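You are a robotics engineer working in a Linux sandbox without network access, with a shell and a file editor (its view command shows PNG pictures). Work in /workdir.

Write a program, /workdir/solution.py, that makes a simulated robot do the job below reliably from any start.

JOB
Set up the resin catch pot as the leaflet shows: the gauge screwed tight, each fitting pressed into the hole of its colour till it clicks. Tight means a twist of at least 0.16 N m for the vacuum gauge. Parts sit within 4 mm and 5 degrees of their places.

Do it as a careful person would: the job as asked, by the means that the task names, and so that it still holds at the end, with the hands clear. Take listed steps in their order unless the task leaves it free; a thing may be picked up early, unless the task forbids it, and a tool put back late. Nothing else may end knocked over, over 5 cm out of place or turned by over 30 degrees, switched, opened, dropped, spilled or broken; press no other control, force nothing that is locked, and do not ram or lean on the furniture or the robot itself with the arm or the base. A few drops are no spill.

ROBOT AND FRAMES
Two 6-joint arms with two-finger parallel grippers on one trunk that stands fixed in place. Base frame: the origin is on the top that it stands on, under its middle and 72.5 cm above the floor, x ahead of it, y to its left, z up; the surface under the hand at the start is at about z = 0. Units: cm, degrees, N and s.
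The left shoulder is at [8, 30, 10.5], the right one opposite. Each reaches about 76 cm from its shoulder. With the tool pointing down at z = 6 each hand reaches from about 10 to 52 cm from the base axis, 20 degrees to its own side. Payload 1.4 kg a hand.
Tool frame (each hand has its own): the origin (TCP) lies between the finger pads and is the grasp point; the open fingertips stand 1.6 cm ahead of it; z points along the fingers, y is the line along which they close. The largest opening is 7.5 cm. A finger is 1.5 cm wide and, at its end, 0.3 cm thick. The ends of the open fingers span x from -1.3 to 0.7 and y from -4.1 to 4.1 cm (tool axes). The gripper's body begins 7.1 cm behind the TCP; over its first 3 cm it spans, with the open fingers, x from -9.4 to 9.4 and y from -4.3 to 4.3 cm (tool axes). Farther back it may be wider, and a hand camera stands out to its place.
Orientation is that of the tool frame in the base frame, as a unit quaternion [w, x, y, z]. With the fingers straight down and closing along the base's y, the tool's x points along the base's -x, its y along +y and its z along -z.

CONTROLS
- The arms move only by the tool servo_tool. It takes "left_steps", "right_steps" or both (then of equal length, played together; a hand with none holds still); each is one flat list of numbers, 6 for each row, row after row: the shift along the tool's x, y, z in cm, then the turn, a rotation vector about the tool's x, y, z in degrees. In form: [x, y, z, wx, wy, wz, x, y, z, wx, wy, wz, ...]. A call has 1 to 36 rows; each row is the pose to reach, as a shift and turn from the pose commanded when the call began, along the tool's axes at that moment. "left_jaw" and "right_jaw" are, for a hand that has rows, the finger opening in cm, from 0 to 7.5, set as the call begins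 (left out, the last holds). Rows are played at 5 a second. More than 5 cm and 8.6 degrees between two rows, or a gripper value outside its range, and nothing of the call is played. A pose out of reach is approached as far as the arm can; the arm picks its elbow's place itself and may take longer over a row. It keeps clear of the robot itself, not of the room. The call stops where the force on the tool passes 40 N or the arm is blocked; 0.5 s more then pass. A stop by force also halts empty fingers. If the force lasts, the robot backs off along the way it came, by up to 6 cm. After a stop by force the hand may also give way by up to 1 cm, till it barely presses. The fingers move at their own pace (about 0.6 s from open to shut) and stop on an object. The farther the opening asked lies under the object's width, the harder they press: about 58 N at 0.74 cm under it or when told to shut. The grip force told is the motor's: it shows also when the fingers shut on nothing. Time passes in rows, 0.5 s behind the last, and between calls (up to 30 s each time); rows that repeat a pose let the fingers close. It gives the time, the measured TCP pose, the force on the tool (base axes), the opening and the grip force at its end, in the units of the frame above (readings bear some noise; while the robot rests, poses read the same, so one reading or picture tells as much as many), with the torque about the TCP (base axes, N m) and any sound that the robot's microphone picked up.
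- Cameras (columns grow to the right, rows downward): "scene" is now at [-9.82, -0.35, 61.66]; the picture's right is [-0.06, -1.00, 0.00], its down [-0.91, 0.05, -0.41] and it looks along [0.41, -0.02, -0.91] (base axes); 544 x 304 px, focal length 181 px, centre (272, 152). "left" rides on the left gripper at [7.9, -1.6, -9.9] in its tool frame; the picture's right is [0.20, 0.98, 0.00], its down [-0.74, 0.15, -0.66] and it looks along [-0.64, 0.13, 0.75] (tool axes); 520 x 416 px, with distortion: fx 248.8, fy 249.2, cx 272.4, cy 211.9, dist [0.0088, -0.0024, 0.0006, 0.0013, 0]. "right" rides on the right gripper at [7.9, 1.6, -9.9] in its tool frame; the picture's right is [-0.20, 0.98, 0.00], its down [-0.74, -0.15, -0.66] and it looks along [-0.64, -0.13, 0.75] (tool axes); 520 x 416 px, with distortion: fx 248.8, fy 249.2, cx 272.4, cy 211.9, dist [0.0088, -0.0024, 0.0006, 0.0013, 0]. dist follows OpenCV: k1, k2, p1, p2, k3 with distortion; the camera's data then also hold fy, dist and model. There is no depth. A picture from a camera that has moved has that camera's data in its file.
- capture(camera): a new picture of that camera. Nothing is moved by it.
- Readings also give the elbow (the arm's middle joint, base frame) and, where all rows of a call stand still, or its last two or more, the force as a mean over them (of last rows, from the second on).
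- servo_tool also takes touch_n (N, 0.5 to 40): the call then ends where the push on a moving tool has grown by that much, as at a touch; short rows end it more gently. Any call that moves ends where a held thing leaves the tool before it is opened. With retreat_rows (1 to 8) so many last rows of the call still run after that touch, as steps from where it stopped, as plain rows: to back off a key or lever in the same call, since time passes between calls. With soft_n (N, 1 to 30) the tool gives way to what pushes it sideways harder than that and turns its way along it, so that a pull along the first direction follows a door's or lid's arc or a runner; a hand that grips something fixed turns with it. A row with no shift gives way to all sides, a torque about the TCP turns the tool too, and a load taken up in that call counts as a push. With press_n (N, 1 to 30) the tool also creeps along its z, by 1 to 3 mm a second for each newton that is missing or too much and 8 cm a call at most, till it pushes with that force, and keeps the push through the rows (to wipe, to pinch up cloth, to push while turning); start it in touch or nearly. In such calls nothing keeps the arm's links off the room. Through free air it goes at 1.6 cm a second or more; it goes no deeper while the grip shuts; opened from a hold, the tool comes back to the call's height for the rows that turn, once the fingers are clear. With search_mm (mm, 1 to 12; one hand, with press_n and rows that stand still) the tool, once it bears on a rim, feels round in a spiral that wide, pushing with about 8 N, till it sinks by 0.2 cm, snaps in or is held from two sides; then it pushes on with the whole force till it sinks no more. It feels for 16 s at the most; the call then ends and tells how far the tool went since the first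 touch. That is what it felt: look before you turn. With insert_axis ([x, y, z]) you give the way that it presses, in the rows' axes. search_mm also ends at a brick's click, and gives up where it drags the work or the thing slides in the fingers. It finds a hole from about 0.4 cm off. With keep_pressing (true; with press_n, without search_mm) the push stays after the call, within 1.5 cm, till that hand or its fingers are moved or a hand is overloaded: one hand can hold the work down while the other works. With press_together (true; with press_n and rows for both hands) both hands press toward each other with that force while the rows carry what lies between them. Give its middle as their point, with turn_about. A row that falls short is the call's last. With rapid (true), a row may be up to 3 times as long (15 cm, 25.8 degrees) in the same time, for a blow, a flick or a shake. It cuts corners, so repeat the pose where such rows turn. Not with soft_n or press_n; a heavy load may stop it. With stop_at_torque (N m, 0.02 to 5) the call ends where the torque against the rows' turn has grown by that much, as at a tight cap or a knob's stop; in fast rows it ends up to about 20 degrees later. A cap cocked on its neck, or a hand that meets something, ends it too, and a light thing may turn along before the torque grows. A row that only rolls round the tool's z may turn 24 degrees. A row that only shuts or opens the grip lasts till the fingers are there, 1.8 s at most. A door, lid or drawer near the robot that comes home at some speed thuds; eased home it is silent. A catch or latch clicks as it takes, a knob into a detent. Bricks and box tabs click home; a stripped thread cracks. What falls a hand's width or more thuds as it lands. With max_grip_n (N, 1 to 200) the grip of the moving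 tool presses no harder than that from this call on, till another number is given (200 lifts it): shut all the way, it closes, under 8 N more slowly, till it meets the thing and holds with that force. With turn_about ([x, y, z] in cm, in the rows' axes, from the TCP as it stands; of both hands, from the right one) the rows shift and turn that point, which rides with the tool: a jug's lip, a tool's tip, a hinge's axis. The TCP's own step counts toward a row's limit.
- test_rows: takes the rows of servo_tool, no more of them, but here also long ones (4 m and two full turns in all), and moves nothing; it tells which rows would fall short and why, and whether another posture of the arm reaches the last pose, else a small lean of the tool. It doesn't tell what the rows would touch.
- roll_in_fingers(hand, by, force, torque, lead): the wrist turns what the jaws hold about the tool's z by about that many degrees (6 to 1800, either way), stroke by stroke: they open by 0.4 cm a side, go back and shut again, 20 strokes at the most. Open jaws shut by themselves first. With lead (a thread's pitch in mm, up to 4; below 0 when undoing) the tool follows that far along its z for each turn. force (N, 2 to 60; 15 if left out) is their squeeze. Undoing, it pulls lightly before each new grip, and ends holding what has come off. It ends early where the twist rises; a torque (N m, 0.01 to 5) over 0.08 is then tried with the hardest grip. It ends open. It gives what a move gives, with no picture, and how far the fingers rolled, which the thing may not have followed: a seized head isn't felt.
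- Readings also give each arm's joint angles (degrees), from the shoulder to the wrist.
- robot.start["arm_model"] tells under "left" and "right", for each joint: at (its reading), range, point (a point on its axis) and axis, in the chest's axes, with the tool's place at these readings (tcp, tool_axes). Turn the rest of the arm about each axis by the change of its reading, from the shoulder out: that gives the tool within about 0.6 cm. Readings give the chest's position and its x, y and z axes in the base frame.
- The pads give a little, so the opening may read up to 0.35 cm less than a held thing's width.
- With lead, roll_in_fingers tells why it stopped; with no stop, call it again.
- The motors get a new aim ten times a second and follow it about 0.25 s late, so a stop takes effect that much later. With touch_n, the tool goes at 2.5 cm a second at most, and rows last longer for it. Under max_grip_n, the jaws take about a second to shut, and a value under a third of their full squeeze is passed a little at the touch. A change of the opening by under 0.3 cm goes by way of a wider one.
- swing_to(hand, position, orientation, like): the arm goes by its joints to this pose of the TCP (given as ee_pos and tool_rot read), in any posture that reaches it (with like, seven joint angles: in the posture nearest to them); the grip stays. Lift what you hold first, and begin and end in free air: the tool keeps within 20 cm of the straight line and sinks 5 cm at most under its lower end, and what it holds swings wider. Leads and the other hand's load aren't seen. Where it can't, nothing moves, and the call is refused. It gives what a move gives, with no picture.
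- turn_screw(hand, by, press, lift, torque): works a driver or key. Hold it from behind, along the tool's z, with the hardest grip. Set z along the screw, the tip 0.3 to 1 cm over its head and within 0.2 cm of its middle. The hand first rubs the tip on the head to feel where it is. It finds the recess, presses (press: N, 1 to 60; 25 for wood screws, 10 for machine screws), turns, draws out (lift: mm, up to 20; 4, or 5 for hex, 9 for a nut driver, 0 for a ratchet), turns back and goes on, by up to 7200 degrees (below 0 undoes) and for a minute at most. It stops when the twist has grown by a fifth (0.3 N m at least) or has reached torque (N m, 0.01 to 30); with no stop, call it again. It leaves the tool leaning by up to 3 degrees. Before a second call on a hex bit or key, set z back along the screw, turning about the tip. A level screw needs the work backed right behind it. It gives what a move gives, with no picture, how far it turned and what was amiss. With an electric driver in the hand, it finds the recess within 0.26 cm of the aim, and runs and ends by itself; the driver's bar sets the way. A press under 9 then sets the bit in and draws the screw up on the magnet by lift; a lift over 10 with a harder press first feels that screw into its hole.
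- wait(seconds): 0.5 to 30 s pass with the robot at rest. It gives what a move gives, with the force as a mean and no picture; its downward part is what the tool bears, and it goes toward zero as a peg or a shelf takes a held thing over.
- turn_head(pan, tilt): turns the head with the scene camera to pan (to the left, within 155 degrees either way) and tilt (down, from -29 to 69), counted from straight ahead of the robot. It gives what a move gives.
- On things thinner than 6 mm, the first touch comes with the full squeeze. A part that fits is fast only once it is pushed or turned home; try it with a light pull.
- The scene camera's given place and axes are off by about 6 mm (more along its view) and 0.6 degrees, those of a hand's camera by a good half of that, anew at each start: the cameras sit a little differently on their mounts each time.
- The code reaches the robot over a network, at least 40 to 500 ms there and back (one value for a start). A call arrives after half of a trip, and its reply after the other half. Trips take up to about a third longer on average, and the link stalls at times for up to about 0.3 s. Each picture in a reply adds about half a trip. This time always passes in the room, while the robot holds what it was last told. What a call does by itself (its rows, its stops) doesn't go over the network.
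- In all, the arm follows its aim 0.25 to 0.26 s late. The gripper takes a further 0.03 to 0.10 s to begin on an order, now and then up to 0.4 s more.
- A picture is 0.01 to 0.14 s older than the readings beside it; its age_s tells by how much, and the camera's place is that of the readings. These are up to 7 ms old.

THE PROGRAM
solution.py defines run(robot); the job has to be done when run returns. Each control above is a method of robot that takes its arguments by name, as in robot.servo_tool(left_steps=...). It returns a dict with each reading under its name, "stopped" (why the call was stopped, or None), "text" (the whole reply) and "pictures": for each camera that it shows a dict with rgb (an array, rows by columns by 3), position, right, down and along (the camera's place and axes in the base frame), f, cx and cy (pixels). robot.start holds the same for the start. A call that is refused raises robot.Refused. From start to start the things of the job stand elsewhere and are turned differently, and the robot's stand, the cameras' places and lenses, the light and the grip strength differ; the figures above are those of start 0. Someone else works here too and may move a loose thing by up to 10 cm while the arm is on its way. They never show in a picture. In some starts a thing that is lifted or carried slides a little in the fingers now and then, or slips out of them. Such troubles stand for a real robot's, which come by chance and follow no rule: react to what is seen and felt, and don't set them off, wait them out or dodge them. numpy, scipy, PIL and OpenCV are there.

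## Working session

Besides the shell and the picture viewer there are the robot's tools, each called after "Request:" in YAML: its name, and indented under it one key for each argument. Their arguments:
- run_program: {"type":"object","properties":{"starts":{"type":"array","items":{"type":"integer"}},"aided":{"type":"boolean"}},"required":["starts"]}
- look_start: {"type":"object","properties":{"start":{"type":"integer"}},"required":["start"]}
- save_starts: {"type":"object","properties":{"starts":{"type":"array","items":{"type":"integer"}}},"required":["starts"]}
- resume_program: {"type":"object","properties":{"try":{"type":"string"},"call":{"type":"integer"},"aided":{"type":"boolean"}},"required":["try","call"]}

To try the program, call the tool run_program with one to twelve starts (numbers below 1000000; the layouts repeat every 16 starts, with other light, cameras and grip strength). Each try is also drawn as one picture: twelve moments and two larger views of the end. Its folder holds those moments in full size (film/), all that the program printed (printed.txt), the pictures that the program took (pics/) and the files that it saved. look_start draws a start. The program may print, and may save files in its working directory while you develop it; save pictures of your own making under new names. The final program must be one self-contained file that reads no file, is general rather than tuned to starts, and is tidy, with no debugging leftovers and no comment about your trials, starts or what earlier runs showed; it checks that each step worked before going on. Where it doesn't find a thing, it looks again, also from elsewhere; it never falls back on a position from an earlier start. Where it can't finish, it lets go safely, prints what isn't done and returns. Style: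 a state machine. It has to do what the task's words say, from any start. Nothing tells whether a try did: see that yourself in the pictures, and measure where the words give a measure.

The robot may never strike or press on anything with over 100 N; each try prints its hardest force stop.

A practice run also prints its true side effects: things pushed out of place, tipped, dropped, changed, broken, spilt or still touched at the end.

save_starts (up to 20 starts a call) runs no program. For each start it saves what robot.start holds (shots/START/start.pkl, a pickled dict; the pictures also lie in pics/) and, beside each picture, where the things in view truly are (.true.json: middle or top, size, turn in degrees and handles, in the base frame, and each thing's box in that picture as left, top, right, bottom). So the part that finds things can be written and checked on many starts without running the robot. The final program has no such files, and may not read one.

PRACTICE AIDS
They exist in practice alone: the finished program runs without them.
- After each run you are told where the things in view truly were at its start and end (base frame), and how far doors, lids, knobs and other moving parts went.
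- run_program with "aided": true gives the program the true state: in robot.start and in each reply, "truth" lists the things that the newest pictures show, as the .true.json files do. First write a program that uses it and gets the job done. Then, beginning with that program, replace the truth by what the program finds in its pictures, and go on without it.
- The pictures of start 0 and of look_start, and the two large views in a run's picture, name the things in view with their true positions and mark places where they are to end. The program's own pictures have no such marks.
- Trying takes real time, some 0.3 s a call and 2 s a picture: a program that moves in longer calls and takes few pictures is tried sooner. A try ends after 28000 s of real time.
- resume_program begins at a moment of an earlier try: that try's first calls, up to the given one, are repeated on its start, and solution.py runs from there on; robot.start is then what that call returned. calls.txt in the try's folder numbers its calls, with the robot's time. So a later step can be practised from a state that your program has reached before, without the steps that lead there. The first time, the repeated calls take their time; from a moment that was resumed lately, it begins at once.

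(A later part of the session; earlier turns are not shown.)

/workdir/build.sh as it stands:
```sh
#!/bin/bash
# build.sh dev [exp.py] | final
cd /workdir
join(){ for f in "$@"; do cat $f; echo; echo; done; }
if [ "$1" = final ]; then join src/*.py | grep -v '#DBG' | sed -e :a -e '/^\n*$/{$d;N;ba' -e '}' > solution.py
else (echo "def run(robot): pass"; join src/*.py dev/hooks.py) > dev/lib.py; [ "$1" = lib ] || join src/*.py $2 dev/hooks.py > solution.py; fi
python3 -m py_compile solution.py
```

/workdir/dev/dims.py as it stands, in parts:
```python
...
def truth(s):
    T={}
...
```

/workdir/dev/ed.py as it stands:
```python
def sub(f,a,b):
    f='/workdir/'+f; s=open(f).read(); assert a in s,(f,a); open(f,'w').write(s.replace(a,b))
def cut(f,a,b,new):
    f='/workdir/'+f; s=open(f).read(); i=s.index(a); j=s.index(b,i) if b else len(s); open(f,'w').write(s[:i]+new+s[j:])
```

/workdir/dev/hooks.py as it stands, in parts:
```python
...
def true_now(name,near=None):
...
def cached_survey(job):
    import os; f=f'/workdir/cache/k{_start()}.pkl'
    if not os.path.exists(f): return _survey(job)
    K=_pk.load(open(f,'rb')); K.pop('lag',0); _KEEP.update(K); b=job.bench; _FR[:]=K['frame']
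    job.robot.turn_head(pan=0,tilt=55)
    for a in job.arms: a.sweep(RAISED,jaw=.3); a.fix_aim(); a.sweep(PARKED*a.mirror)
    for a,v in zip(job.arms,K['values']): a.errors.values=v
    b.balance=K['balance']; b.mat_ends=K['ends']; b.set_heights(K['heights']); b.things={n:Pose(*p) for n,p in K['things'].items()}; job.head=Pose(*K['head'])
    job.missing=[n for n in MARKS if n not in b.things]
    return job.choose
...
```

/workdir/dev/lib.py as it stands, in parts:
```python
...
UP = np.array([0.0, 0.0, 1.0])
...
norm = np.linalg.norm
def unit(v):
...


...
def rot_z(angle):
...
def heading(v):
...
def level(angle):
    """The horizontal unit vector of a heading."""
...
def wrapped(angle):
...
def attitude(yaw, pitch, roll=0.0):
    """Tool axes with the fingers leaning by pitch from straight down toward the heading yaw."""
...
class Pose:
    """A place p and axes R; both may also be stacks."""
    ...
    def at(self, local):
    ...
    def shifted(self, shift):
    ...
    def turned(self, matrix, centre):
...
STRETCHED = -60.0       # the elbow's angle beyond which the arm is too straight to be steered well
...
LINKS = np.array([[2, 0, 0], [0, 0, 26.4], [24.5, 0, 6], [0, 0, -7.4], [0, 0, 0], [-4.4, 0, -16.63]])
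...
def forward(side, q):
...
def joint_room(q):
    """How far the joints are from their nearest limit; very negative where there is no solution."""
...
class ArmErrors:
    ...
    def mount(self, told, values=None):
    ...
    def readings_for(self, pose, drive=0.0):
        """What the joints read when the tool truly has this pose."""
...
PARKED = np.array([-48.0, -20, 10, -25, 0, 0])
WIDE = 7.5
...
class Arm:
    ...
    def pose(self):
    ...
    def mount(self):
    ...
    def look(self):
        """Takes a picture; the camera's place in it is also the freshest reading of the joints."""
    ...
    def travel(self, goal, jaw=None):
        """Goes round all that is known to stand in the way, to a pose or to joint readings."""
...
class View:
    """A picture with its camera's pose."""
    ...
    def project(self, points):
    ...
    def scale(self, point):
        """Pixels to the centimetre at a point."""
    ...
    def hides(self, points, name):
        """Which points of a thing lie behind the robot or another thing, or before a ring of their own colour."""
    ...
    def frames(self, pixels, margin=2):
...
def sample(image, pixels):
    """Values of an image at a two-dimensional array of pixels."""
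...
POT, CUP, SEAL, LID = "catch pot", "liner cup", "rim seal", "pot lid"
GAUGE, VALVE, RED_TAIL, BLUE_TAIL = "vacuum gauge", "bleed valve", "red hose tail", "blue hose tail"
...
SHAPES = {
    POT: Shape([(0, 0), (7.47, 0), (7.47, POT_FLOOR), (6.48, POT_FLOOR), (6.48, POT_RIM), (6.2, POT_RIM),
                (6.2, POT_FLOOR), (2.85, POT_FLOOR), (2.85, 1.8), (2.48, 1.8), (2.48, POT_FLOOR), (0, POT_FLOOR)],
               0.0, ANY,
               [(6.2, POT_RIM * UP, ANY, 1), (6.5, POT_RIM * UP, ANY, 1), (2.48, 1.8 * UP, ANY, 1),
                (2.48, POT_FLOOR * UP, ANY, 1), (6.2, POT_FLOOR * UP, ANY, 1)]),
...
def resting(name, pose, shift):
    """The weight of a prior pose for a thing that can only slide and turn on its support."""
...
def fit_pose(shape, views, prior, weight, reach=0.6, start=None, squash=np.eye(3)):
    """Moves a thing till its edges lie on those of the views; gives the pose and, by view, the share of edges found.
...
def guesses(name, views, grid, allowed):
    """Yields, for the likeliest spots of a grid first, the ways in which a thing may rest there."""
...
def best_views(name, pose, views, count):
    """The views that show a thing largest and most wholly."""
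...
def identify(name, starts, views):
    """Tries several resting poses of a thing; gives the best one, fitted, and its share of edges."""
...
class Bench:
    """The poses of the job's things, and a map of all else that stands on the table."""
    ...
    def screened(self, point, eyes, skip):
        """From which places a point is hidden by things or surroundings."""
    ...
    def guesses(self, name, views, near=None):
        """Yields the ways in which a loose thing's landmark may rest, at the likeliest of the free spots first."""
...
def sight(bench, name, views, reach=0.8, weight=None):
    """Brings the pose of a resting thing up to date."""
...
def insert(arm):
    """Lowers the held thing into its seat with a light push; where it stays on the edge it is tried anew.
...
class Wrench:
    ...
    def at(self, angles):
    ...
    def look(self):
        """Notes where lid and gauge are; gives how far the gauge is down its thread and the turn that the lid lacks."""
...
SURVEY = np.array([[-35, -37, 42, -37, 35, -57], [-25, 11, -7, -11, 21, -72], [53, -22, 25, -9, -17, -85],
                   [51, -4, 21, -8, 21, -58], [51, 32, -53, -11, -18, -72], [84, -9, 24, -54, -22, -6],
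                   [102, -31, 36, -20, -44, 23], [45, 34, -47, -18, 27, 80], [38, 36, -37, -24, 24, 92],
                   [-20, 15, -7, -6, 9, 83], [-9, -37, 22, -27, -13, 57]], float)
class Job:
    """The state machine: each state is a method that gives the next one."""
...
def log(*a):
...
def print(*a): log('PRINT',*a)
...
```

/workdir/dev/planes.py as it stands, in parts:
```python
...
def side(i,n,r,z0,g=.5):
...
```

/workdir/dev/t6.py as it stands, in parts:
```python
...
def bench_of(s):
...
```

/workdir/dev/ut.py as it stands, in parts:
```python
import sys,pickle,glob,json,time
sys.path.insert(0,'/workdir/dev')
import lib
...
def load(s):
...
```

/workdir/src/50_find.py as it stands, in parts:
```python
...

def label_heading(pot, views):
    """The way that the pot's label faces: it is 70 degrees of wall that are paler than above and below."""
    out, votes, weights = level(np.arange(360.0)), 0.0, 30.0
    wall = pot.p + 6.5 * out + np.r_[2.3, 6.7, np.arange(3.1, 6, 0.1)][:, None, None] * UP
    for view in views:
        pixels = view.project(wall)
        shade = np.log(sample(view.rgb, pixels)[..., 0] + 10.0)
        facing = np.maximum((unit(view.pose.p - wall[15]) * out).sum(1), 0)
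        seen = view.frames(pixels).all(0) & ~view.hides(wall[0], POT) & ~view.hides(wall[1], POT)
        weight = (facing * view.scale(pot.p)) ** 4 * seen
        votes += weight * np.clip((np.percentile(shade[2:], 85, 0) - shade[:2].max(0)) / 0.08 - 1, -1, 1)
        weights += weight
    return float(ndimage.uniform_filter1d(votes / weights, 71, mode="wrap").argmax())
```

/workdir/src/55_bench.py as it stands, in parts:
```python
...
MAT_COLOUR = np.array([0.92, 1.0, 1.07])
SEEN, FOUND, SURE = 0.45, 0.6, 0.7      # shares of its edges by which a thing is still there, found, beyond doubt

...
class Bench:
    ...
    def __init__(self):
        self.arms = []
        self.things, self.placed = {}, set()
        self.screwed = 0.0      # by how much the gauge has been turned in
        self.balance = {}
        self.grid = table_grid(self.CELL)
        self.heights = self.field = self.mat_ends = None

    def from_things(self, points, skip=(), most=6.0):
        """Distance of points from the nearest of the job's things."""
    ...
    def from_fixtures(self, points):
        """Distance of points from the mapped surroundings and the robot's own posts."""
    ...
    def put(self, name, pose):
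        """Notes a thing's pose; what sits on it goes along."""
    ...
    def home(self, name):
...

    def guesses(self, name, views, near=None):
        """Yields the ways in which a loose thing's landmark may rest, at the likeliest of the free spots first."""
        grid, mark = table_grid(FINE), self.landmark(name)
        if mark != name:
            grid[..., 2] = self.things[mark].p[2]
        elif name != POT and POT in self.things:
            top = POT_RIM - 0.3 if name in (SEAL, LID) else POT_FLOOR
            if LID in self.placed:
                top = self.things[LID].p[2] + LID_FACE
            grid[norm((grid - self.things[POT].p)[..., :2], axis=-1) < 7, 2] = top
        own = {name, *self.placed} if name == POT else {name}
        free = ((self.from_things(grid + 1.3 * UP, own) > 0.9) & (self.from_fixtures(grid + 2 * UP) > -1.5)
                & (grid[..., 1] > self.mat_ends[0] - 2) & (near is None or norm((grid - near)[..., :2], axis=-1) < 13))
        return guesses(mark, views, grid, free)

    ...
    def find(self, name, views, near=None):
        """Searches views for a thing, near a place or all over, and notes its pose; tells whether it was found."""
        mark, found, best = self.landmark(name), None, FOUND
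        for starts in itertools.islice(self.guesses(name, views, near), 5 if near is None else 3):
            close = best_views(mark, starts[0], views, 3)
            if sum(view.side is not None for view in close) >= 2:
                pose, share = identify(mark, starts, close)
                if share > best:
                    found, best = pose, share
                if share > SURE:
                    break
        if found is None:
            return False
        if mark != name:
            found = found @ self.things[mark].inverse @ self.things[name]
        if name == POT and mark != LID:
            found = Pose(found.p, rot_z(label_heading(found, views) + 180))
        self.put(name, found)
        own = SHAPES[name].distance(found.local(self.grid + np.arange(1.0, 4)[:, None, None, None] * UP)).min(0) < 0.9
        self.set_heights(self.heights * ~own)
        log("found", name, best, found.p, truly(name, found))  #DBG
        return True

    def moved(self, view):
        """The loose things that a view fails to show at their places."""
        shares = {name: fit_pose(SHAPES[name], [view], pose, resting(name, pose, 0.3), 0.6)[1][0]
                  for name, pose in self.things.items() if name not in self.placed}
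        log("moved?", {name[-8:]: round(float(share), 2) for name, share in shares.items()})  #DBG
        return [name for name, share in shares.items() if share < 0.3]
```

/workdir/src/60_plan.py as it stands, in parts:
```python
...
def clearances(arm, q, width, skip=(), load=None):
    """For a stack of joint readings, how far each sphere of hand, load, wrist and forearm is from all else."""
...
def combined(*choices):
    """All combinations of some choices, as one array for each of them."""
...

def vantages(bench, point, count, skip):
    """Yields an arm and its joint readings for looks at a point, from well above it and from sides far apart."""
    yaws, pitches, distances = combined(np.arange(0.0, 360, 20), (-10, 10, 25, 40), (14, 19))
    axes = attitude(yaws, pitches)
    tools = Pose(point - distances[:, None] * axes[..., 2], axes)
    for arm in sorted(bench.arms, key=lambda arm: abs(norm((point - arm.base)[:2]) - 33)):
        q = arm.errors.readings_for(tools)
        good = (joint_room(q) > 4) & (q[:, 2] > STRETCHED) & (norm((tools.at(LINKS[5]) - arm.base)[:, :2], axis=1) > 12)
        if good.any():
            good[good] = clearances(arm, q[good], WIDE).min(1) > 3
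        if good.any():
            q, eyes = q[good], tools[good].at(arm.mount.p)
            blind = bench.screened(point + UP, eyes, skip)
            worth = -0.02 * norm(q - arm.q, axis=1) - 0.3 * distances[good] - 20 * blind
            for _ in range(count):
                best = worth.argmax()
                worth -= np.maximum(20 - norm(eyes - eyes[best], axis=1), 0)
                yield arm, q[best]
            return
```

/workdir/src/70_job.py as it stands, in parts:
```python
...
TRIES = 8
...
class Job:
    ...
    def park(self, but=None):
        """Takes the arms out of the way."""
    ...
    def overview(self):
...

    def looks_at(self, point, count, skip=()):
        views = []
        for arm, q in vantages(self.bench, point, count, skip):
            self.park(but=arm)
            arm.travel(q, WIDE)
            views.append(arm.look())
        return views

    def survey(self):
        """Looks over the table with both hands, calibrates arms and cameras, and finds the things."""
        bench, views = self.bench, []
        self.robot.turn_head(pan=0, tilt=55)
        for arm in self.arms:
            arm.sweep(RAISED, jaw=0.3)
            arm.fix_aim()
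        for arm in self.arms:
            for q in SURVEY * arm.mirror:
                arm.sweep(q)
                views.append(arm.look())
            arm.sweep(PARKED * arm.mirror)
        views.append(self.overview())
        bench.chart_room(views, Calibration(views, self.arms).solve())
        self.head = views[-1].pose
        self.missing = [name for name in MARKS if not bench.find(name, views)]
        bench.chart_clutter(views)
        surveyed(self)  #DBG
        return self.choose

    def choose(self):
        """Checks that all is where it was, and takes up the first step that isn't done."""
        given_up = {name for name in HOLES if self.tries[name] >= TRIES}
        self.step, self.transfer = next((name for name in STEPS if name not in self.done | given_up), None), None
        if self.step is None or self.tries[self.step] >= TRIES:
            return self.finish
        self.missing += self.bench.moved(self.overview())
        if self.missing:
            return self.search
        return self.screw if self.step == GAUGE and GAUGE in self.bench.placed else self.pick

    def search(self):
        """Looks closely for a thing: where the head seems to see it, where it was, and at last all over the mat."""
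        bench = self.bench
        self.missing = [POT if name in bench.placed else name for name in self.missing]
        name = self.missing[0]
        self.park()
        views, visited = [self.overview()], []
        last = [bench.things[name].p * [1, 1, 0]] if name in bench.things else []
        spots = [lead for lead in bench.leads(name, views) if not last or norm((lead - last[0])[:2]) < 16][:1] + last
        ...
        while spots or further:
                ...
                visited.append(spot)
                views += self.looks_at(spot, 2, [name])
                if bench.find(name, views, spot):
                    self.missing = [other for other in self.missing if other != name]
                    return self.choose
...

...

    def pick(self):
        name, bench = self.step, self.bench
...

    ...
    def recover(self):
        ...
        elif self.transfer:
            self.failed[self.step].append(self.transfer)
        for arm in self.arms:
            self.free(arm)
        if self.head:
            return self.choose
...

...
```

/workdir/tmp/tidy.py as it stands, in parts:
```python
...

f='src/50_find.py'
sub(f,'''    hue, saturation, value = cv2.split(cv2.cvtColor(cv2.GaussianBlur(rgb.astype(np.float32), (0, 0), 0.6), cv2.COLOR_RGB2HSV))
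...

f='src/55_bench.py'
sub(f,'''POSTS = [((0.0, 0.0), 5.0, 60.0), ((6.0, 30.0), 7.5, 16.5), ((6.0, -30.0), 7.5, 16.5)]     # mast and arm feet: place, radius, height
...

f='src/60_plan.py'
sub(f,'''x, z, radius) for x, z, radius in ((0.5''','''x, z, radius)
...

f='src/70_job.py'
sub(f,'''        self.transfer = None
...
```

```bash
cd /workdir && cat > dev/t14.py <<'E'
# convergence of identify for lying things with shifted yaw starts
from ut import *
lib.log=lambda *a:0
def case(tag,b,name,views,c):
    sh=SHAPES[name]; b.things.pop(name,0); o=[]
    for starts in itertools.islice(b.guesses(name,views,np.array(c)),1):
        close=best_views(name,starts[0],views,3)
        for d in np.arange(0,45,7.5):
            p,s=identify(name,[st.turned(rot_z(d),st.at(sh.core)) for st in starts],close); o.append('%.2f'%s)
    print(tag,name,*o,flush=True)
if sys.argv[1]=='0':
    for r,ids,c in (('116',(211,213,215),(53,-28,0)),('119',(169,171,173),(25,-30,0))):
        b,V=pickle.load(open(f'/workdir/tmp/p022_start{r}.pkl','rb')); case(r,b,GAUGE,[V[i] for i in ids],c)
    b,V,n=pickle.load(open('/workdir/tmp/v_021_start16.pkl','rb'))
    for a,z,c in ((394,399,(53,-17,0)),(420,425,(21,-4,0))): case('16',b,RED_TAIL,[v for v in V if a<=v.i<=z],c)
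else:
    for r,name in (('019_start13',GAUGE),('021_start25',GAUGE),('021_start29',GAUGE),('019_start2',RED_TAIL),('020_start14',RED_TAIL)):
        b,V,n=pickle.load(open(f'/workdir/tmp/v_{r}.pkl','rb')); case(r,b,name,V[:n],V[n-1].truth[GAUGE][0] if name==GAUGE else b.things[name].p)
E
cd dev; export OMP_NUM_THREADS=1 OPENBLAS_NUM_THREADS=1; (python3 t14.py 0 & python3 t14.py 1; wait)
```

```text
116 vacuum gauge 0.75 0.73 0.74 0.74 0.75 0.75
019_start13 vacuum gauge 0.87 0.88 0.87 0.88 0.86 0.87
119 vacuum gauge 0.74 0.74 0.74 0.74 0.73 0.74
021_start25 vacuum gauge 0.75 0.75 0.75 0.75 0.75 0.75
16 red hose tail 0.92 0.92 0.91 0.92 0.92 0.92
16 red hose tail 0.87 0.87 0.88 0.88 0.88 0.87
021_start29 vacuum gauge 0.90 0.91 0.91 0.91 0.90 0.91
019_start2 red hose tail 0.78 0.79 0.78 0.78 0.78 0.78
020_start14 red hose tail 0.90 0.90 0.90 0.90 0.90 0.90
```

```bash
cd /workdir && cat > tmp/e.py <<'E'
import sys; sys.path.insert(0,'/workdir/dev')
from ed import *
f='src/50_find.py'
cut(f,'def label_heading(pot, views):',None,'''def share_in_place(name, pose, view):
    """The share of a resting thing's edges that a view shows where they should be; NaN if it is out of sight."""
    return fit_pose(SHAPES[name], [view], pose, resting(name, pose, 0.3), 0.6)[1][0]


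def label_heading(pot, views):
    """The way that the pot's label faces, and how many of its two ends were seen.

    The label is 70 degrees of wall that are paler than above and below.
    """
    out, votes, weights = level(np.arange(360.0)), np.zeros(360), 30.0
    wall = pot.p + 6.5 * out + np.r_[2.3, 6.7, np.arange(3.1, 6, 0.1)][:, None, None] * UP
    for view in views:
        pixels = view.project(wall)
        shade = np.log(sample(view.rgb, pixels)[..., 0] + 10.0)
        facing = np.maximum((unit(view.pose.p - wall[15]) * out).sum(1), 0)
        seen = view.frames(pixels).all(0) & ~view.hides(wall[0], POT) & ~view.hides(wall[1], POT)
        weight = (facing * view.scale(pot.p)) ** 4 * seen
        votes += weight * np.clip((np.percentile(shade[2:], 85, 0) - shade[:2].max(0)) / 0.08 - 1, -1, 1)
        weights += weight
    middle = ndimage.uniform_filter1d(votes / weights, 71, mode="wrap").argmax()
    pale, ends, near = np.roll(votes / weights, -middle), np.array([[-1], [1]]), np.arange(1, 11)
    _KEEP["pale"] = pale  #DBG
    return float(middle), float((pale[ends * (35 - near)] - pale[ends * (35 + near)]).mean())
''')
E
python3 tmp/e.py; ./build.sh lib; cat > dev/t15.py <<'E'
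from ut import *
lib.log=lambda *a:0
rnd=np.random.default_rng(0); R=[]; P=[]
for f in (sorted(glob.glob('/workdir/tmp/v_*.pkl'))+['/workdir/tmp/p022_start119.pkl'])[int(sys.argv[1])::2]:
    if 'p022' in f: b,V=pickle.load(open(f,'rb')); V=list(V.values()); n=23; yaw=-111
    else: b,V,n=pickle.load(open(f,'rb')); yaw=V[n-1].truth[POT][2]
    pot=b.things[POT]; S=np.array([share_in_place(POT,pot,v) for v in V[:n]])
    h0,c0=label_heading(pot,V[:n]); good=[v for v,s in zip(V,S) if s>.4]; h,c=label_heading(pot,good); P.append(lib._KEEP['pale'])
    print(f[15:-4],'all %.0f %.1f  good %.0f %.1f'%(wrapped(h0-yaw+90),c0,wrapped(h-yaw+90),c),np.sort(S[~np.isnan(S)]))
    for k in range(25):
        h,c=label_heading(pot,[good[i] for i in rnd.choice(len(good),min(len(good),rnd.integers(1,4)),replace=False)]); R.append((c,abs(wrapped(h-yaw+90))))
pickle.dump((R,P),open(f'/workdir/tmp/lab{sys.argv[1]}.pkl','wb'))
E
cat > dev/t15b.py <<'E'
from ut import *
L=[pickle.load(open(f'/workdir/tmp/lab{i}.pkl','rb')) for i in (0,1)]; R=np.array(L[0][0]+L[1][0]); P=np.array(L[0][1]+L[1][1])
for a in np.arange(-.2,2,.2):
    e=R[(R[:,0]>=a)&(R[:,0]<a+.2),1]
    if len(e): print('%.1f'%a,len(e),np.percentile(e,[50,90,100]))
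im=np.clip(128+127*np.roll(P,180,1),0,255).astype(np.uint8); out([cv2.cvtColor(cv2.resize(im,None,fx=3,fy=14,interpolation=0),cv2.COLOR_GRAY2BGR)],1)
E
cd dev; export OMP_NUM_THREADS=1 OPENBLAS_NUM_THREADS=1; (python3 t15.py 0 & python3 t15.py 1; wait) | sort | sed 's/0\././g'; python3 t15b.py
```

```text
019_start10 all -1 1.9  good -1 1.9 [.69 .71 .75 .76 .76 .76 .78 .78 .79 .81 .86 .93 .94 .94 .95]
019_start12 all 0 .7  good 0 .7 [.56 .58 .6  .63 .64 .65 .66 .67 .74 .75 .75 .77]
019_start13 all -1 1.6  good -1 1.6 [.62 .69 .7  .71 .74 .75 .76 .77 .77 .78 .81 .82]
019_start2 all -0 1.8  good -0 1.8 [.52 .7  .71 .72 .73 .74 .79 .8  .82 .86 .94]
020_start14 all 1 1.6  good 1 1.6 [.65 .7  .7  .71 .71 .72 .74 .74 .76 .76 .91 .97 .99]
020_start15 all 0 1.7  good 0 1.7 [.59 .7  .7  .7  .71 .75 .77 .78 .79 .85 .88 .89]
020_start3 all -1 1.7  good -1 1.7 [.54 .64 .67 .71 .73 .73 .73 .74 .75 .76 .78 .81 .84]
020_start4 all -0 1.3  good -0 1.3 [.69 .69 .71 .75 .76 .76 .77 .77 .78 .8  .81 .82 .88 .93 .98]
020_start6 all -0 1.3  good -0 1.3 [.59 .62 .69 .72 .72 .72 .72 .73 .77 .79 .8  .84 .84 .89]
021_start16 all 0 1.2  good 0 1.2 [.56 .69 .74 .75 .76 .77 .78 .8  .82 .84 .84 .9  .92 .96]
021_start21 all 0 .9  good 0 .9 [.61 .63 .66 .72 .74 .74 .74 .79 .79 .81 .83 .84 .88 .9  .92 .99]
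021_start24 all -0 1.6  good -0 1.6 [.65 .67 .7  .72 .74 .75 .76 .78 .79 .8  .85 .94 .95]
021_start25 all -2 1.6  good -2 1.6 [.64 .65 .66 .71 .73 .74 .75 .78 .79 .82 .87 .9  .94]
021_start27 all -2 1.5  good -2 1.5 [.6  .69 .69 .7  .72 .73 .74 .76 .76 .8  .8  .84]
021_start29 all -1 1.4  good -1 1.4 [.55 .68 .7  .7  .71 .71 .73 .76 .77 .78 .78 .79]
021_start33 all 1 .9  good 1 .9 [.6  .65 .69 .71 .71 .72 .72 .73 .73 .76 .76 .83 .87 .96]
021_start39 all 0 1.5  good 0 1.5 [.58 .66 .68 .73 .75 .76 .77 .78 .78 .79 .8  .85 .85 .94 .97]
023_start116 all -0 1.4  good -0 1.4 [.65 .66 .67 .69 .69 .7  .71 .72 .72 .73 .74 .78 .86 .94 .98]
023_start119 all -2 1.5  good -2 1.5 [.55 .67 .71 .72 .74 .75 .76 .76 .77 .78 .81 .82 .87 .94 .95]
22_start119 all -2 .6  good -1 1.6 [.17 .24 .25 .26 .57 .63 .67 .68 .69 .76 .78 .78]
0.0 236 [ 53.46 154.88 179.28]
0.2 22 [ 17.05 112.48 166.77]
0.4 40 [  2.31  25.28 118.25]
0.6 34 [1.81 2.91 3.28]
0.8 83 [0.75 1.73 3.71]
1.0 19 [0.52 2.   2.  ]
1.2 30 [0.96 1.8  2.71]
1.4 25 [0.06 1.51 1.96]
1.6 11 [0.25 1.   1.43]
```

View /workdir/tmp/a.png

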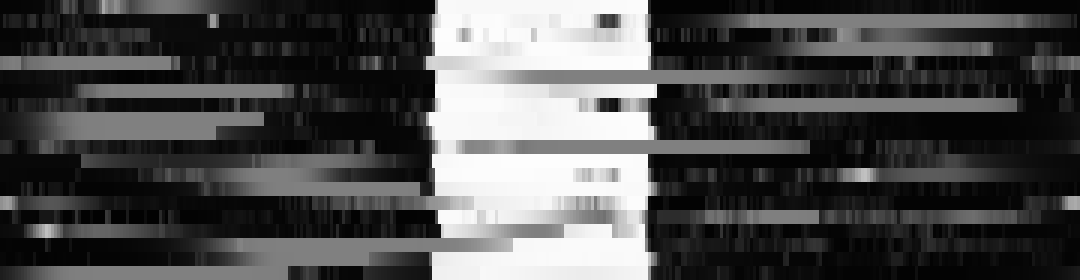

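```bash
cd /workdir && cat > tmp/e.py <<'E'
import sys; sys.path.insert(0,'/workdir/dev')
from ed import *
sub('src/50_find.py','''    _KEEP["pale"] = pale  #DBG
''','')
f='src/55_bench.py'
sub(f,'SEEN, FOUND, SURE = 0.45, 0.6, 0.7 ','SEEN, FOUND, SURE = 0.4, 0.6, 0.7  ')
sub(f,'''        self.balance = {}
''','''        self.pot_views, self.label_seen = [], False
        self.balance = {}
''')
sub(f,'''    def guesses(self, name, views, near=None):''','''    def along_with(self, name):
        """A thing and all that moves with it."""
        return {name, *self.placed} if name == POT else {name}

    def read_label(self, views):
        """Lines the pot's pose up with its label, from all views that show the pot where it stands now."""
        pot = self.things[POT]
        self.pot_views = [view for view in self.pot_views + views if share_in_place(POT, pot, view) > SEEN]
        facing, ends = label_heading(pot, self.pot_views)
        self.put(POT, Pose(pot.p, rot_z(facing + 180)))
        self.label_seen = ends > 0.65
        log("label", wrapped(facing + 90), ends, len(self.pot_views), "true", (true_now(POT) or [0] * 3)[2])  #DBG

    def guesses(self, name, views, near=None):''')
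sub(f,'''        own = {name, *self.placed} if name == POT else {name}
        free = ((self.from_things(grid + 1.3 * UP, own) > 0.9) & (self.from_fixtures(grid + 2 * UP) > -1.5)
                & (grid[..., 1] > self.mat_ends[0] - 2) & (near is None or norm((grid - near)[..., :2], axis=-1) < 13))
''','''        free = ((self.from_things(grid + 1.3 * UP, self.along_with(name)) > 0.9)
                & (self.from_fixtures(grid + 2 * UP) > -1.5) & (grid[..., 1] > self.mat_ends[0] - 2)
                & (near is None or norm((grid - near)[..., :2], axis=-1) < 13))
''')
sub(f,'''near=None):
        """Searches''','''near=None, least=FOUND):
        """Searches''')
sub(f,'None, FOUND\n','None, least\n')
sub(f,'''                if share > best:
                    found, best = pose, share
                if share > SURE:
''','''                if share > best and self.from_things(pose.at(SHAPES[mark].middle)[None], self.along_with(name)) > 0.4:
                    found, best = pose, share
                if best > SURE:
''')
sub(f,'''        if name == POT and mark != LID:
            found = Pose(found.p, rot_z(label_heading(found, views) + 180))
        self.put(name, found)
''','''        self.put(name, found)
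        if name == POT and mark != LID:
            self.read_label(views)
''')
sub(f,'''{name: fit_pose(SHAPES[name], [view], pose, resting(name, pose, 0.3), 0.6)[1][0]
                  for name, pose in self.things.items() if name not in self.placed}''','''{name: share_in_place(name, pose, view)
                  for name, pose in self.things.items() if name not in self.placed}''')
f='src/60_plan.py'
sub(f,'''"""Yields an arm and its joint readings for looks at a point, from well above it and from sides far apart."""''',
'''"""Yields arms and joint readings for looks at a point from sides far apart: so many an arm, the handier first."""''')
sub(f,'''                yield arm, q[best]
            return
''','''                yield arm, q[best]
''')
f='src/70_job.py'
cut(f,'    def looks_at(','    def survey','''    def looks_at(self, point, count, name):
        """Yields views of a point where a thing is expected, moving an arm for each."""
        for arm, q in vantages(self.bench, point, count, self.bench.along_with(name)):
            self.park(but=arm)
            arm.travel(q, WIDE)
            yield arm.look()

''')
sub(f,'''            return self.search
''','''            return self.search
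        if self.step == LID and not self.bench.label_seen and self.tries[LID] < TRIES / 2:
            return self.read_label
''')
sub(f,'''        name = self.missing[0]
        self.park()
''','''        name = self.missing[0]
        looks, least = (2, FOUND) if self.tries[name] < TRIES / 2 else (4, (SEEN + FOUND) / 2)
        self.park()
''')
sub(f,'''                views += self.looks_at(spot, 2, [name])
                if bench.find(name, views, spot):
''','''                views += itertools.islice(self.looks_at(spot, 2, name), looks)
                if bench.find(name, views, spot, least):
''')
sub(f,'''    def pick(self):''','''    def read_label(self):
        """Looks round the pot for its label, with which the lid is lined up."""
        for view in self.looks_at(self.bench.things[POT].at(SHAPES[POT].middle), 4, POT):
            self.bench.read_label([view])
            if self.bench.label_seen:
                break
        return self.pick

    def pick(self):''')
sub(f,'''            self.failed[self.step].append(self.transfer)
''','''            self.failed[self.step].append(self.transfer)
        elif self.step:
            self.missing.append(self.step)
''')
sub('dev/hooks.py',"job.head=Pose(*K['head'])","job.head=Pose(*K['head']); b.label_seen=True")
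E
python3 tmp/e.py; ./build.sh lib; cat > dev/t16.py <<'E'
# coverage of the pot wall by the label looks
import sys; sys.argv=['',1,0]
from t6 import *
for s in [int(f[16:-4]) for f in glob.glob('/workdir/cache/k*.pkl') if int(f[16:-4])<16]:
  for sh in (0,8):
    b=bench_of(s); b.things[POT]=b.things[POT].shifted([sh,0,0])
    for n in (CUP,SEAL): b.things[n]=b.home(n); b.placed.add(n)
    start=pickle.load(open(f'/workdir/shots/{s}/start.pkl','rb')); pot=b.things[POT]; o=level(np.arange(360.)); W=0; H=[]
    wall=pot.p+6.5*o+np.r_[2.3,6.7][:,None,None]*UP
    for arm,q in vantages(b,pot.at(SHAPES[POT].middle),4,b.along_with(POT)):
        arm.q=q; v=View(start['pictures'][arm.side],b,arm); arm.q=PARKED*arm.mirror
        seen=v.frames(v.project(wall)).all(0)&~v.hides(wall[0],POT)&~v.hides(wall[1],POT)
        W=W+(np.maximum((unit(v.pose.p-wall.mean(0))*o).sum(1),0)*v.scale(pot.p))**4*seen; H.append('%s%d/%d'%(arm.side[0],heading(v.pose.p-pot.p),v.pose.p[2]))
    print(s,pot.p[:2].round(),'unseen',(W<100).sum(),*H)
E
cd dev; export OMP_NUM_THREADS=1 OPENBLAS_NUM_THREADS=1; python3 t16.py
```

```text
13 [38. 22.] unseen 134 l163/22 l-136/17 l123/17 l-177/21 r-124/17 r-103/21 r-143/21 r-144/17
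13 [46. 22.] unseen 151 l163/17 l-136/17 l122/21 l-176/26 r-124/17 r-143/21 r-144/17 r-123/21
3 [36. 19.] unseen 96 l165/22 l104/17 l-52/28 l-135/17 r-104/17 r-164/17 r-83/21 r-143/21
3 [44. 19.] unseen 116 l165/22 l104/17 l-135/17 l164/17 r-124/17 r-103/21 r-143/21 r-144/17
15 [27. 27.] unseen 208 l-172/26 l124/22 l-135/22 l144/22 r-103/17 r-83/21 r-123/21 r-123/17
15 [35. 27.] unseen 128 l164/22 l-115/22 l-37/28 l123/17 r-103/17 r-143/21 r-103/21 r-143/17
14 [27. 13.] unseen 141 l125/22 l-151/26 l45/29 l-175/17 r-104/17 r-165/22 r-64/17 r-105/27
14 [35. 13.] unseen 96 l145/22 l-134/22 l104/17 l-175/21 r-104/17 r-164/17 r-84/21 r-145/27
4 [37. 15.] unseen 95 l145/22 l-134/22 l-52/29 l104/17 r-104/17 r-164/17 r-83/21 r-143/21
4 [45. 15.] unseen 115 l144/17 l-154/22 l104/17 l-135/17 r-124/17 r-163/21 r-103/21 r-164/17
6 [34. 16.] unseen 94 l145/22 l-155/17 l104/17 l-172/26 r-103/17 r-163/17 r-83/21 r-143/21
6 [42. 16.] unseen 114 l144/17 l-154/22 l104/17 l-135/17 r-123/17 r-163/21 r-103/21 r-163/17
7 [38. 16.] unseen 89 l145/22 l-155/17 l-55/29 l104/17 r-124/17 r-83/21 r-163/21 r-84/17
7 [46. 16.] unseen 116 l144/17 l-154/22 l104/17 l-135/17 r-124/17 r-163/21 r-103/21 r-164/17
12 [39. 23.] unseen 135 l164/22 l-136/17 l123/17 l-153/26 r-124/17 r-103/21 r-143/21 r-144/17
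12 [47. 23.] unseen 149 l163/17 l-135/22 l123/21 l-136/17 r-123/21 r-123/21 r-123/21 r-123/21
2 [18. 13.] unseen 143 r-84/17 r-44/17 r-105/27 r-104/17 l128/26 l85/22 l165/22 l168/26
2 [26. 13.] unseen 126 l125/22 l-151/26 l-175/17 l85/22 r-104/17 r-166/22 r-64/21 r-105/27
10 [29. 14.] unseen 50 l124/22 l-81/28 l-176/17 l83/17 r-103/17 r-163/17 r-63/17 r-124/27
10 [37. 14.] unseen 136 l144/22 l-81/28 l-156/17 l84/22 r-123/17 r176/17 r-83/21 r-143/21
1 [40. 15.] unseen 91 l144/22 l-156/17 l103/17 l-136/17 r-124/17 r-163/21 r-84/17 r-164/17
1 [48. 15.] unseen 114 l143/17 l-155/22 l103/17 l-136/17 r-124/17 r-163/21 r-103/21 r-164/17
```

```bash
cd /workdir
sed -i 's/for arm,q in vantages(b,pot.at(SHAPES\[POT\].middle),4,b.along_with(POT)):/for arm,q in [(a,q) for a in b.arms for q in SURVEY*a.mirror]:/; s/for sh in (0,8):/for sh in ([0,0,0],[8,0,0],[0,9,0],[0,-9,0],[-9,0,0]):/; s/shifted(\[sh,0,0\])/shifted(sh)/; s/print(s,pot.p\[:2\].round(),.unseen.,(W<100).sum(),\*H)/print(pot.p[:2].round(),(W<100).sum(),end="\\n" if sh[0]<0 else "  ")/' dev/t16.py; cd dev; export OMP_NUM_THREADS=1 OPENBLAS_NUM_THREADS=1; python3 t16.py; python3 - <<'E'
import sys; sys.argv=['',1,0]
from t6 import *
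b=bench_of(4); a=b.arms[0]
for q in SURVEY*a.mirror: c=forward('left',q)@a.told_mount; print(c.p.round(),c.R[:,2],forward('left',q).p.round())
E
```

```text
[38. 22.] 94  [46. 22.] 107  [38. 31.] 97  [38. 13.] 116  [29. 22.] 109
[36. 19.] 87  [44. 19.] 120  [36. 28.] 92  [36. 10.] 103  [27. 19.] 115
[27. 27.] 111  [35. 27.] 97  [27. 36.] 205  [27. 18.] 108  [18. 27.] 157
[27. 13.] 110  [35. 13.] 112  [27. 22.] 109  [27.  4.] 84  [18. 13.] 122
[37. 15.] 99  [45. 15.] 107  [37. 24.] 92  [37.  6.] 106  [28. 15.] 119
[34. 16.] 119  [42. 16.] 84  [34. 25.] 119  [34.  7.] 129  [25. 16.] 104
[38. 16.] 108  [46. 16.] 105  [38. 25.] 94  [38.  7.] 114  [29. 16.] 111
[39. 23.] 92  [47. 23.] 115  [39. 32.] 110  [39. 14.] 101  [30. 23.] 118
[18. 13.] 131  [26. 13.] 94  [18. 22.] 147  [18.  4.] 166  [ 9. 13.] 249
[29. 14.] 106  [37. 14.] 77  [29. 23.] 112  [29.  5.] 100  [20. 14.] 101
[40. 15.] 90  [48. 15.] 114  [40. 24.] 92  [40.  6.] 124  [31. 15.] 118
[22. 25. 27.] [ 0.55  0.47 -0.69] [29. 31. 18.]
[40. 31. 31.] [ 0.03  0.38 -0.92] [40. 35. 19.]
[10.  9. 22.] [ 0.66  0.52 -0.54] [18. 15. 15.]
[ 8.  7. 27.] [ 0.29  0.13 -0.95] [11.  9. 14.]
[ 26. -10.  31.] [ 0.87  0.28 -0.4 ] [37. -7. 26.]
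[ 8.  7. 17.] [ 0.56 -0.83 -0.09] [15. -3. 15.]
[12. 24. 24.] [ 0.26 -0.86 -0.45] [16. 14. 18.]
[44.  3. 26.] [-0.34 -0.92 -0.22] [40. -9. 23.]
[50.  7. 21.] [-0.33 -0.88 -0.34] [46. -4. 16.]
[31. 50. 23.] [ 0.43 -0.62 -0.66] [36. 43. 14.]
[14. 42. 30.] [ 0.94 -0.14 -0.32] [26. 41. 25.]
```

```bash
cd /workdir && cat > tmp/e.py <<'E'
import sys; sys.path.insert(0,'/workdir/dev')
from ed import *
f='src/60_plan.py'
cut(f,'def vantages(',None,'''def vantages(bench, point, count, skip, ahead):
    """Yields arms and joint readings for looks at a point from sides far apart: so many an arm, the handier first.

    The point lies by some distance ahead of where the fingers point; the more, the more it is seen from the side.
    """
    yaws, pitches, distances = combined(np.arange(0.0, 360, 20), (-10, 10, 25, 40), (14, 19))
    axes = attitude(yaws, pitches - ahead)
    tools = Pose(point - (distances[:, None] - ahead / 3) * axes[..., 2] + ahead * axes[..., 0], axes)
    for arm in sorted(bench.arms, key=lambda arm: abs(norm((point - arm.base)[:2]) - 33)):
        q = arm.errors.readings_for(tools)
        good = (joint_room(q) > 4) & (q[:, 2] > STRETCHED) & (norm((tools.at(LINKS[5]) - arm.base)[:, :2], axis=1) > 12)
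        if good.any():
            good[good] = clearances(arm, q[good], WIDE).min(1) > 3
        if good.any():
            q, eyes = q[good], tools[good].at(arm.mount.p)
            blind = bench.screened(point + UP, eyes, skip)
            worth = -0.02 * norm(q - arm.q, axis=1) - 0.3 * distances[good] - 20 * blind
            for _ in range(count):
                best = worth.argmax()
                worth -= np.maximum(20 + ahead - norm(eyes - eyes[best], axis=1), 0)
                yield arm, q[best]
''')
f='src/70_job.py'
sub(f,'def looks_at(self, point, count, name):','def looks_at(self, point, count, name, ahead=0.0):')
sub(f,'self.bench.along_with(name)):','self.bench.along_with(name), ahead):')
sub(f,'.middle), 4, POT):','.middle), 4, POT, ahead=13.0):')
sub('dev/t16.py','[(a,q) for a in b.arms for q in SURVEY*a.mirror]','vantages(b,pot.at(SHAPES[POT].middle),4,b.along_with(POT),AH)')
sub('dev/t16.py',"import sys;","import sys; AH=float(sys.argv[1]);")
E
python3 tmp/e.py; ./build.sh lib; cd dev; export OMP_NUM_THREADS=1 OPENBLAS_NUM_THREADS=1; python3 t16.py 13; echo;  python3 t16.py 18
```

```text
[38. 22.] 81  [46. 22.] 101  [38. 31.] 97  [38. 13.] 61  [29. 22.] 80
[36. 19.] 73  [44. 19.] 102  [36. 28.] 118  [36. 10.] 86  [27. 19.] 98
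[27. 27.] 120  [35. 27.] 86  [27. 36.] 184  [27. 18.] 95  [18. 27.] 216
[27. 13.] 46  [35. 13.] 87  [27. 22.] 79  [27.  4.] 53  [18. 13.] 106
[37. 15.] 65  [45. 15.] 79  [37. 24.] 129  [37.  6.] 39  [28. 15.] 98
[34. 16.] 85  [42. 16.] 82  [34. 25.] 108  [34.  7.] 39  [25. 16.] 100
[38. 16.] 62  [46. 16.] 102  [38. 25.] 82  [38.  7.] 66  [29. 16.] 99
[39. 23.] 129  [47. 23.] 98  [39. 32.] 105  [39. 14.] 91  [30. 23.] 85
[18. 13.] 105  [26. 13.] 93  [18. 22.] 203  [18.  4.] 85  [ 9. 13.] 196
[29. 14.] 22  [37. 14.] 67  [29. 23.] 78  [29.  5.] 21  [20. 14.] 95
[40. 15.] 62  [48. 15.] 96  [40. 24.] 79  [40.  6.] 66  [31. 15.] 53

[38. 22.] 126  [46. 22.] 161  [38. 31.] 133  [38. 13.] 106  [29. 22.] 129
[36. 19.] 120  [44. 19.] 146  [36. 28.] 166  [36. 10.] 63  [27. 19.] 98
[27. 27.] 154  [35. 27.] 123  [27. 36.] 144  [27. 18.] 95  [18. 27.] 256
[27. 13.] 120  [35. 13.] 62  [27. 22.] 102  [27.  4.] 22  [18. 13.] 109
[37. 15.] 63  [45. 15.] 144  [37. 24.] 188  [37.  6.] 108  [28. 15.] 124
[34. 16.] 87  [42. 16.] 95  [34. 25.] 80  [34.  7.] 69  [25. 16.] 104
[38. 16.] 108  [46. 16.] 136  [38. 25.] 112  [38.  7.] 96  [29. 16.] 70
[39. 23.] 127  [47. 23.] 103  [39. 32.] 147  [39. 14.] 73  [30. 23.] 121
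[18. 13.] 102  [26. 13.] 192  [18. 22.] 276  [18.  4.] 118  [ 9. 13.] 192
[29. 14.] 117  [37. 14.] 63  [29. 23.] 166  [29.  5.] 18  [20. 14.] 109
[40. 15.] 107  [48. 15.] 147  [40. 24.] 80  [40.  6.] 127  [31. 15.] 72
```

```bash
cd /workdir && cat > tmp/e.py <<'E'
import sys; sys.path.insert(0,'/workdir/dev')
from ed import *
f='src/60_plan.py'
cut(f,'def vantages(',None,'''# ---------------------------------------------------------------- choosing where to look from

def outlooks(arm, point, pitches, rolls):
    """Ways for a hand to aim at a point while well clear of all: joint readings, camera places, distances."""
    yaws, pitches, rolls, distances = combined(np.arange(0.0, 360, 20), pitches, rolls, (14, 19))
    axes = attitude(yaws, pitches, rolls)
    tools = Pose(point - distances[:, None] * axes[..., 2], axes)
    q = arm.errors.readings_for(tools)
    good = (joint_room(q) > 4) & (q[:, 2] > STRETCHED) & (norm((tools.at(LINKS[5]) - arm.base)[:, :2], axis=1) > 12)
    if good.any():
        good[good] = clearances(arm, q[good], WIDE).min(1) > 3
    return q[good], tools[good].at(arm.mount.p), distances[good]


def vantages(bench, point, skip):
    """Yields arms and joint readings for looks at a point: two an arm from sides far apart, the handier arm first."""
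    for arm in sorted(bench.arms, key=lambda arm: abs(norm((point - arm.base)[:2]) - 33)):
        q, eyes, distances = outlooks(arm, point, (-10, 10, 25, 40), (0,))
        worth = -0.02 * norm(q - arm.q, axis=1) - 0.3 * distances - 20 * bench.screened(point + UP, eyes, skip)
        for _ in range(min(len(q), 2)):
            best = worth.argmax()
            worth -= np.maximum(20 - norm(eyes - eyes[best], axis=1), 0)
            yield arm, q[best]


def way_round(bench, point):
    """Arms and joint readings for looks at a point from all round, as far as the cameras get."""
    ways = [(arm, q, unit(eye - point)) for arm in bench.arms
            for q, eye, _ in zip(*outlooks(arm, point, (0, 15, 30, 45), np.arange(-90.0, 91, 30)))
            if not bench.screened(point, eye[None], bench.along_with(POT))]
    sides = level(np.arange(0.0, 360, 45)) if ways else []
    return [ways[index][:2] for index in sorted({np.argmax([way[2] @ side for way in ways]) for side in sides})]
''')
f='src/70_job.py'
cut(f,'    def looks_at(','    def survey','''    def look_from(self, arm, q):
        self.park(but=arm)
        arm.travel(q, WIDE)
        return arm.look()

''')
sub(f,'''                views += itertools.islice(self.looks_at(spot, 2, name), looks)
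''','''                views += [self.look_from(*way) for way in itertools.islice(vantages(bench, spot, skip), looks)]
''')
sub(f,'''        views, visited = [self.overview()], []
''','''        views, visited, skip = [self.overview()], [], bench.along_with(name)
''')
cut(f,'        for view in self.looks_at(self.bench','        return self.pick\n\n    def pick','''        bench = self.bench
        for way in way_round(bench, bench.things[POT].at(SHAPES[POT].middle)):
            if not bench.label_seen:
                bench.read_label([self.look_from(*way)])
''')
sub('dev/t16.py','vantages(b,pot.at(SHAPES[POT].middle),4,b.along_with(POT),AH)','way_round(b,pot.at(SHAPES[POT].middle))')
sub('dev/t16.py','(W<100).sum(),end','(W<100).sum(),len(H),end')
E
python3 tmp/e.py; ./build.sh lib; cd dev; export OMP_NUM_THREADS=1 OPENBLAS_NUM_THREADS=1; time python3 t16.py 13
```

```text
[38. 22.] 78 7  [46. 22.] 97 7  [38. 31.] 95 6  [38. 13.] 65 7  [29. 22.] 83 6
[36. 19.] 69 7  [44. 19.] 100 7  [36. 28.] 89 7  [36. 10.] 56 6  [27. 19.] 62 6
[27. 27.] 175 6  [35. 27.] 88 7  [27. 36.] 197 5  [27. 18.] 68 6  [18. 27.] 187 7
[27. 13.] 46 6  [35. 13.] 46 6  [27. 22.] 93 6  [27.  4.] 36 8  [18. 13.] 128 6
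[37. 15.] 68 7  [45. 15.] 65 6  [37. 24.] 78 7  [37.  6.] 55 6  [28. 15.] 55 6
[34. 16.] 54 7  [42. 16.] 67 7  [34. 25.] 87 6  [34.  7.] 54 7  [25. 16.] 75 6
[38. 16.] 69 7  [46. 16.] 86 7  [38. 25.] 88 7  [38.  7.] 56 6  [29. 16.] 57 7
[39. 23.] 77 7  [47. 23.] 96 6  [39. 32.] 119 6  [39. 14.] 75 8  [30. 23.] 75 6
[18. 13.] 51 5  [26. 13.] 52 6  [18. 22.] 187 6  [18.  4.] 16 7  [ 9. 13.] 212 5
[29. 14.] 51 7  [37. 14.] 63 7  [29. 23.] 71 7  [29.  5.] 41 8  [20. 14.] 60 7
[40. 15.] 75 8  [48. 15.] 87 7  [40. 24.] 78 6  [40.  6.] 65 6  [31. 15.] 55 7
real	0m20.351s
user	0m19.685s
sys	0m0.603s
```

```bash
cd /workdir
cat > dev/lab.py <<'E'
_s0=Job.survey
def survey(job):
    r=_s0(job); b=job.bench
    if POT in b.things: b.pot_views=[]; b.label_seen=False; b.things[POT]=Pose(b.things[POT].p,rot_z(77.)@b.things[POT].R)
    return r
Job.survey=survey
E
./build.sh final; awk 'length>120' solution.py; python3 dev/unused.py; ./build.sh dev dev/lab.py
```

```text
(no output)
```

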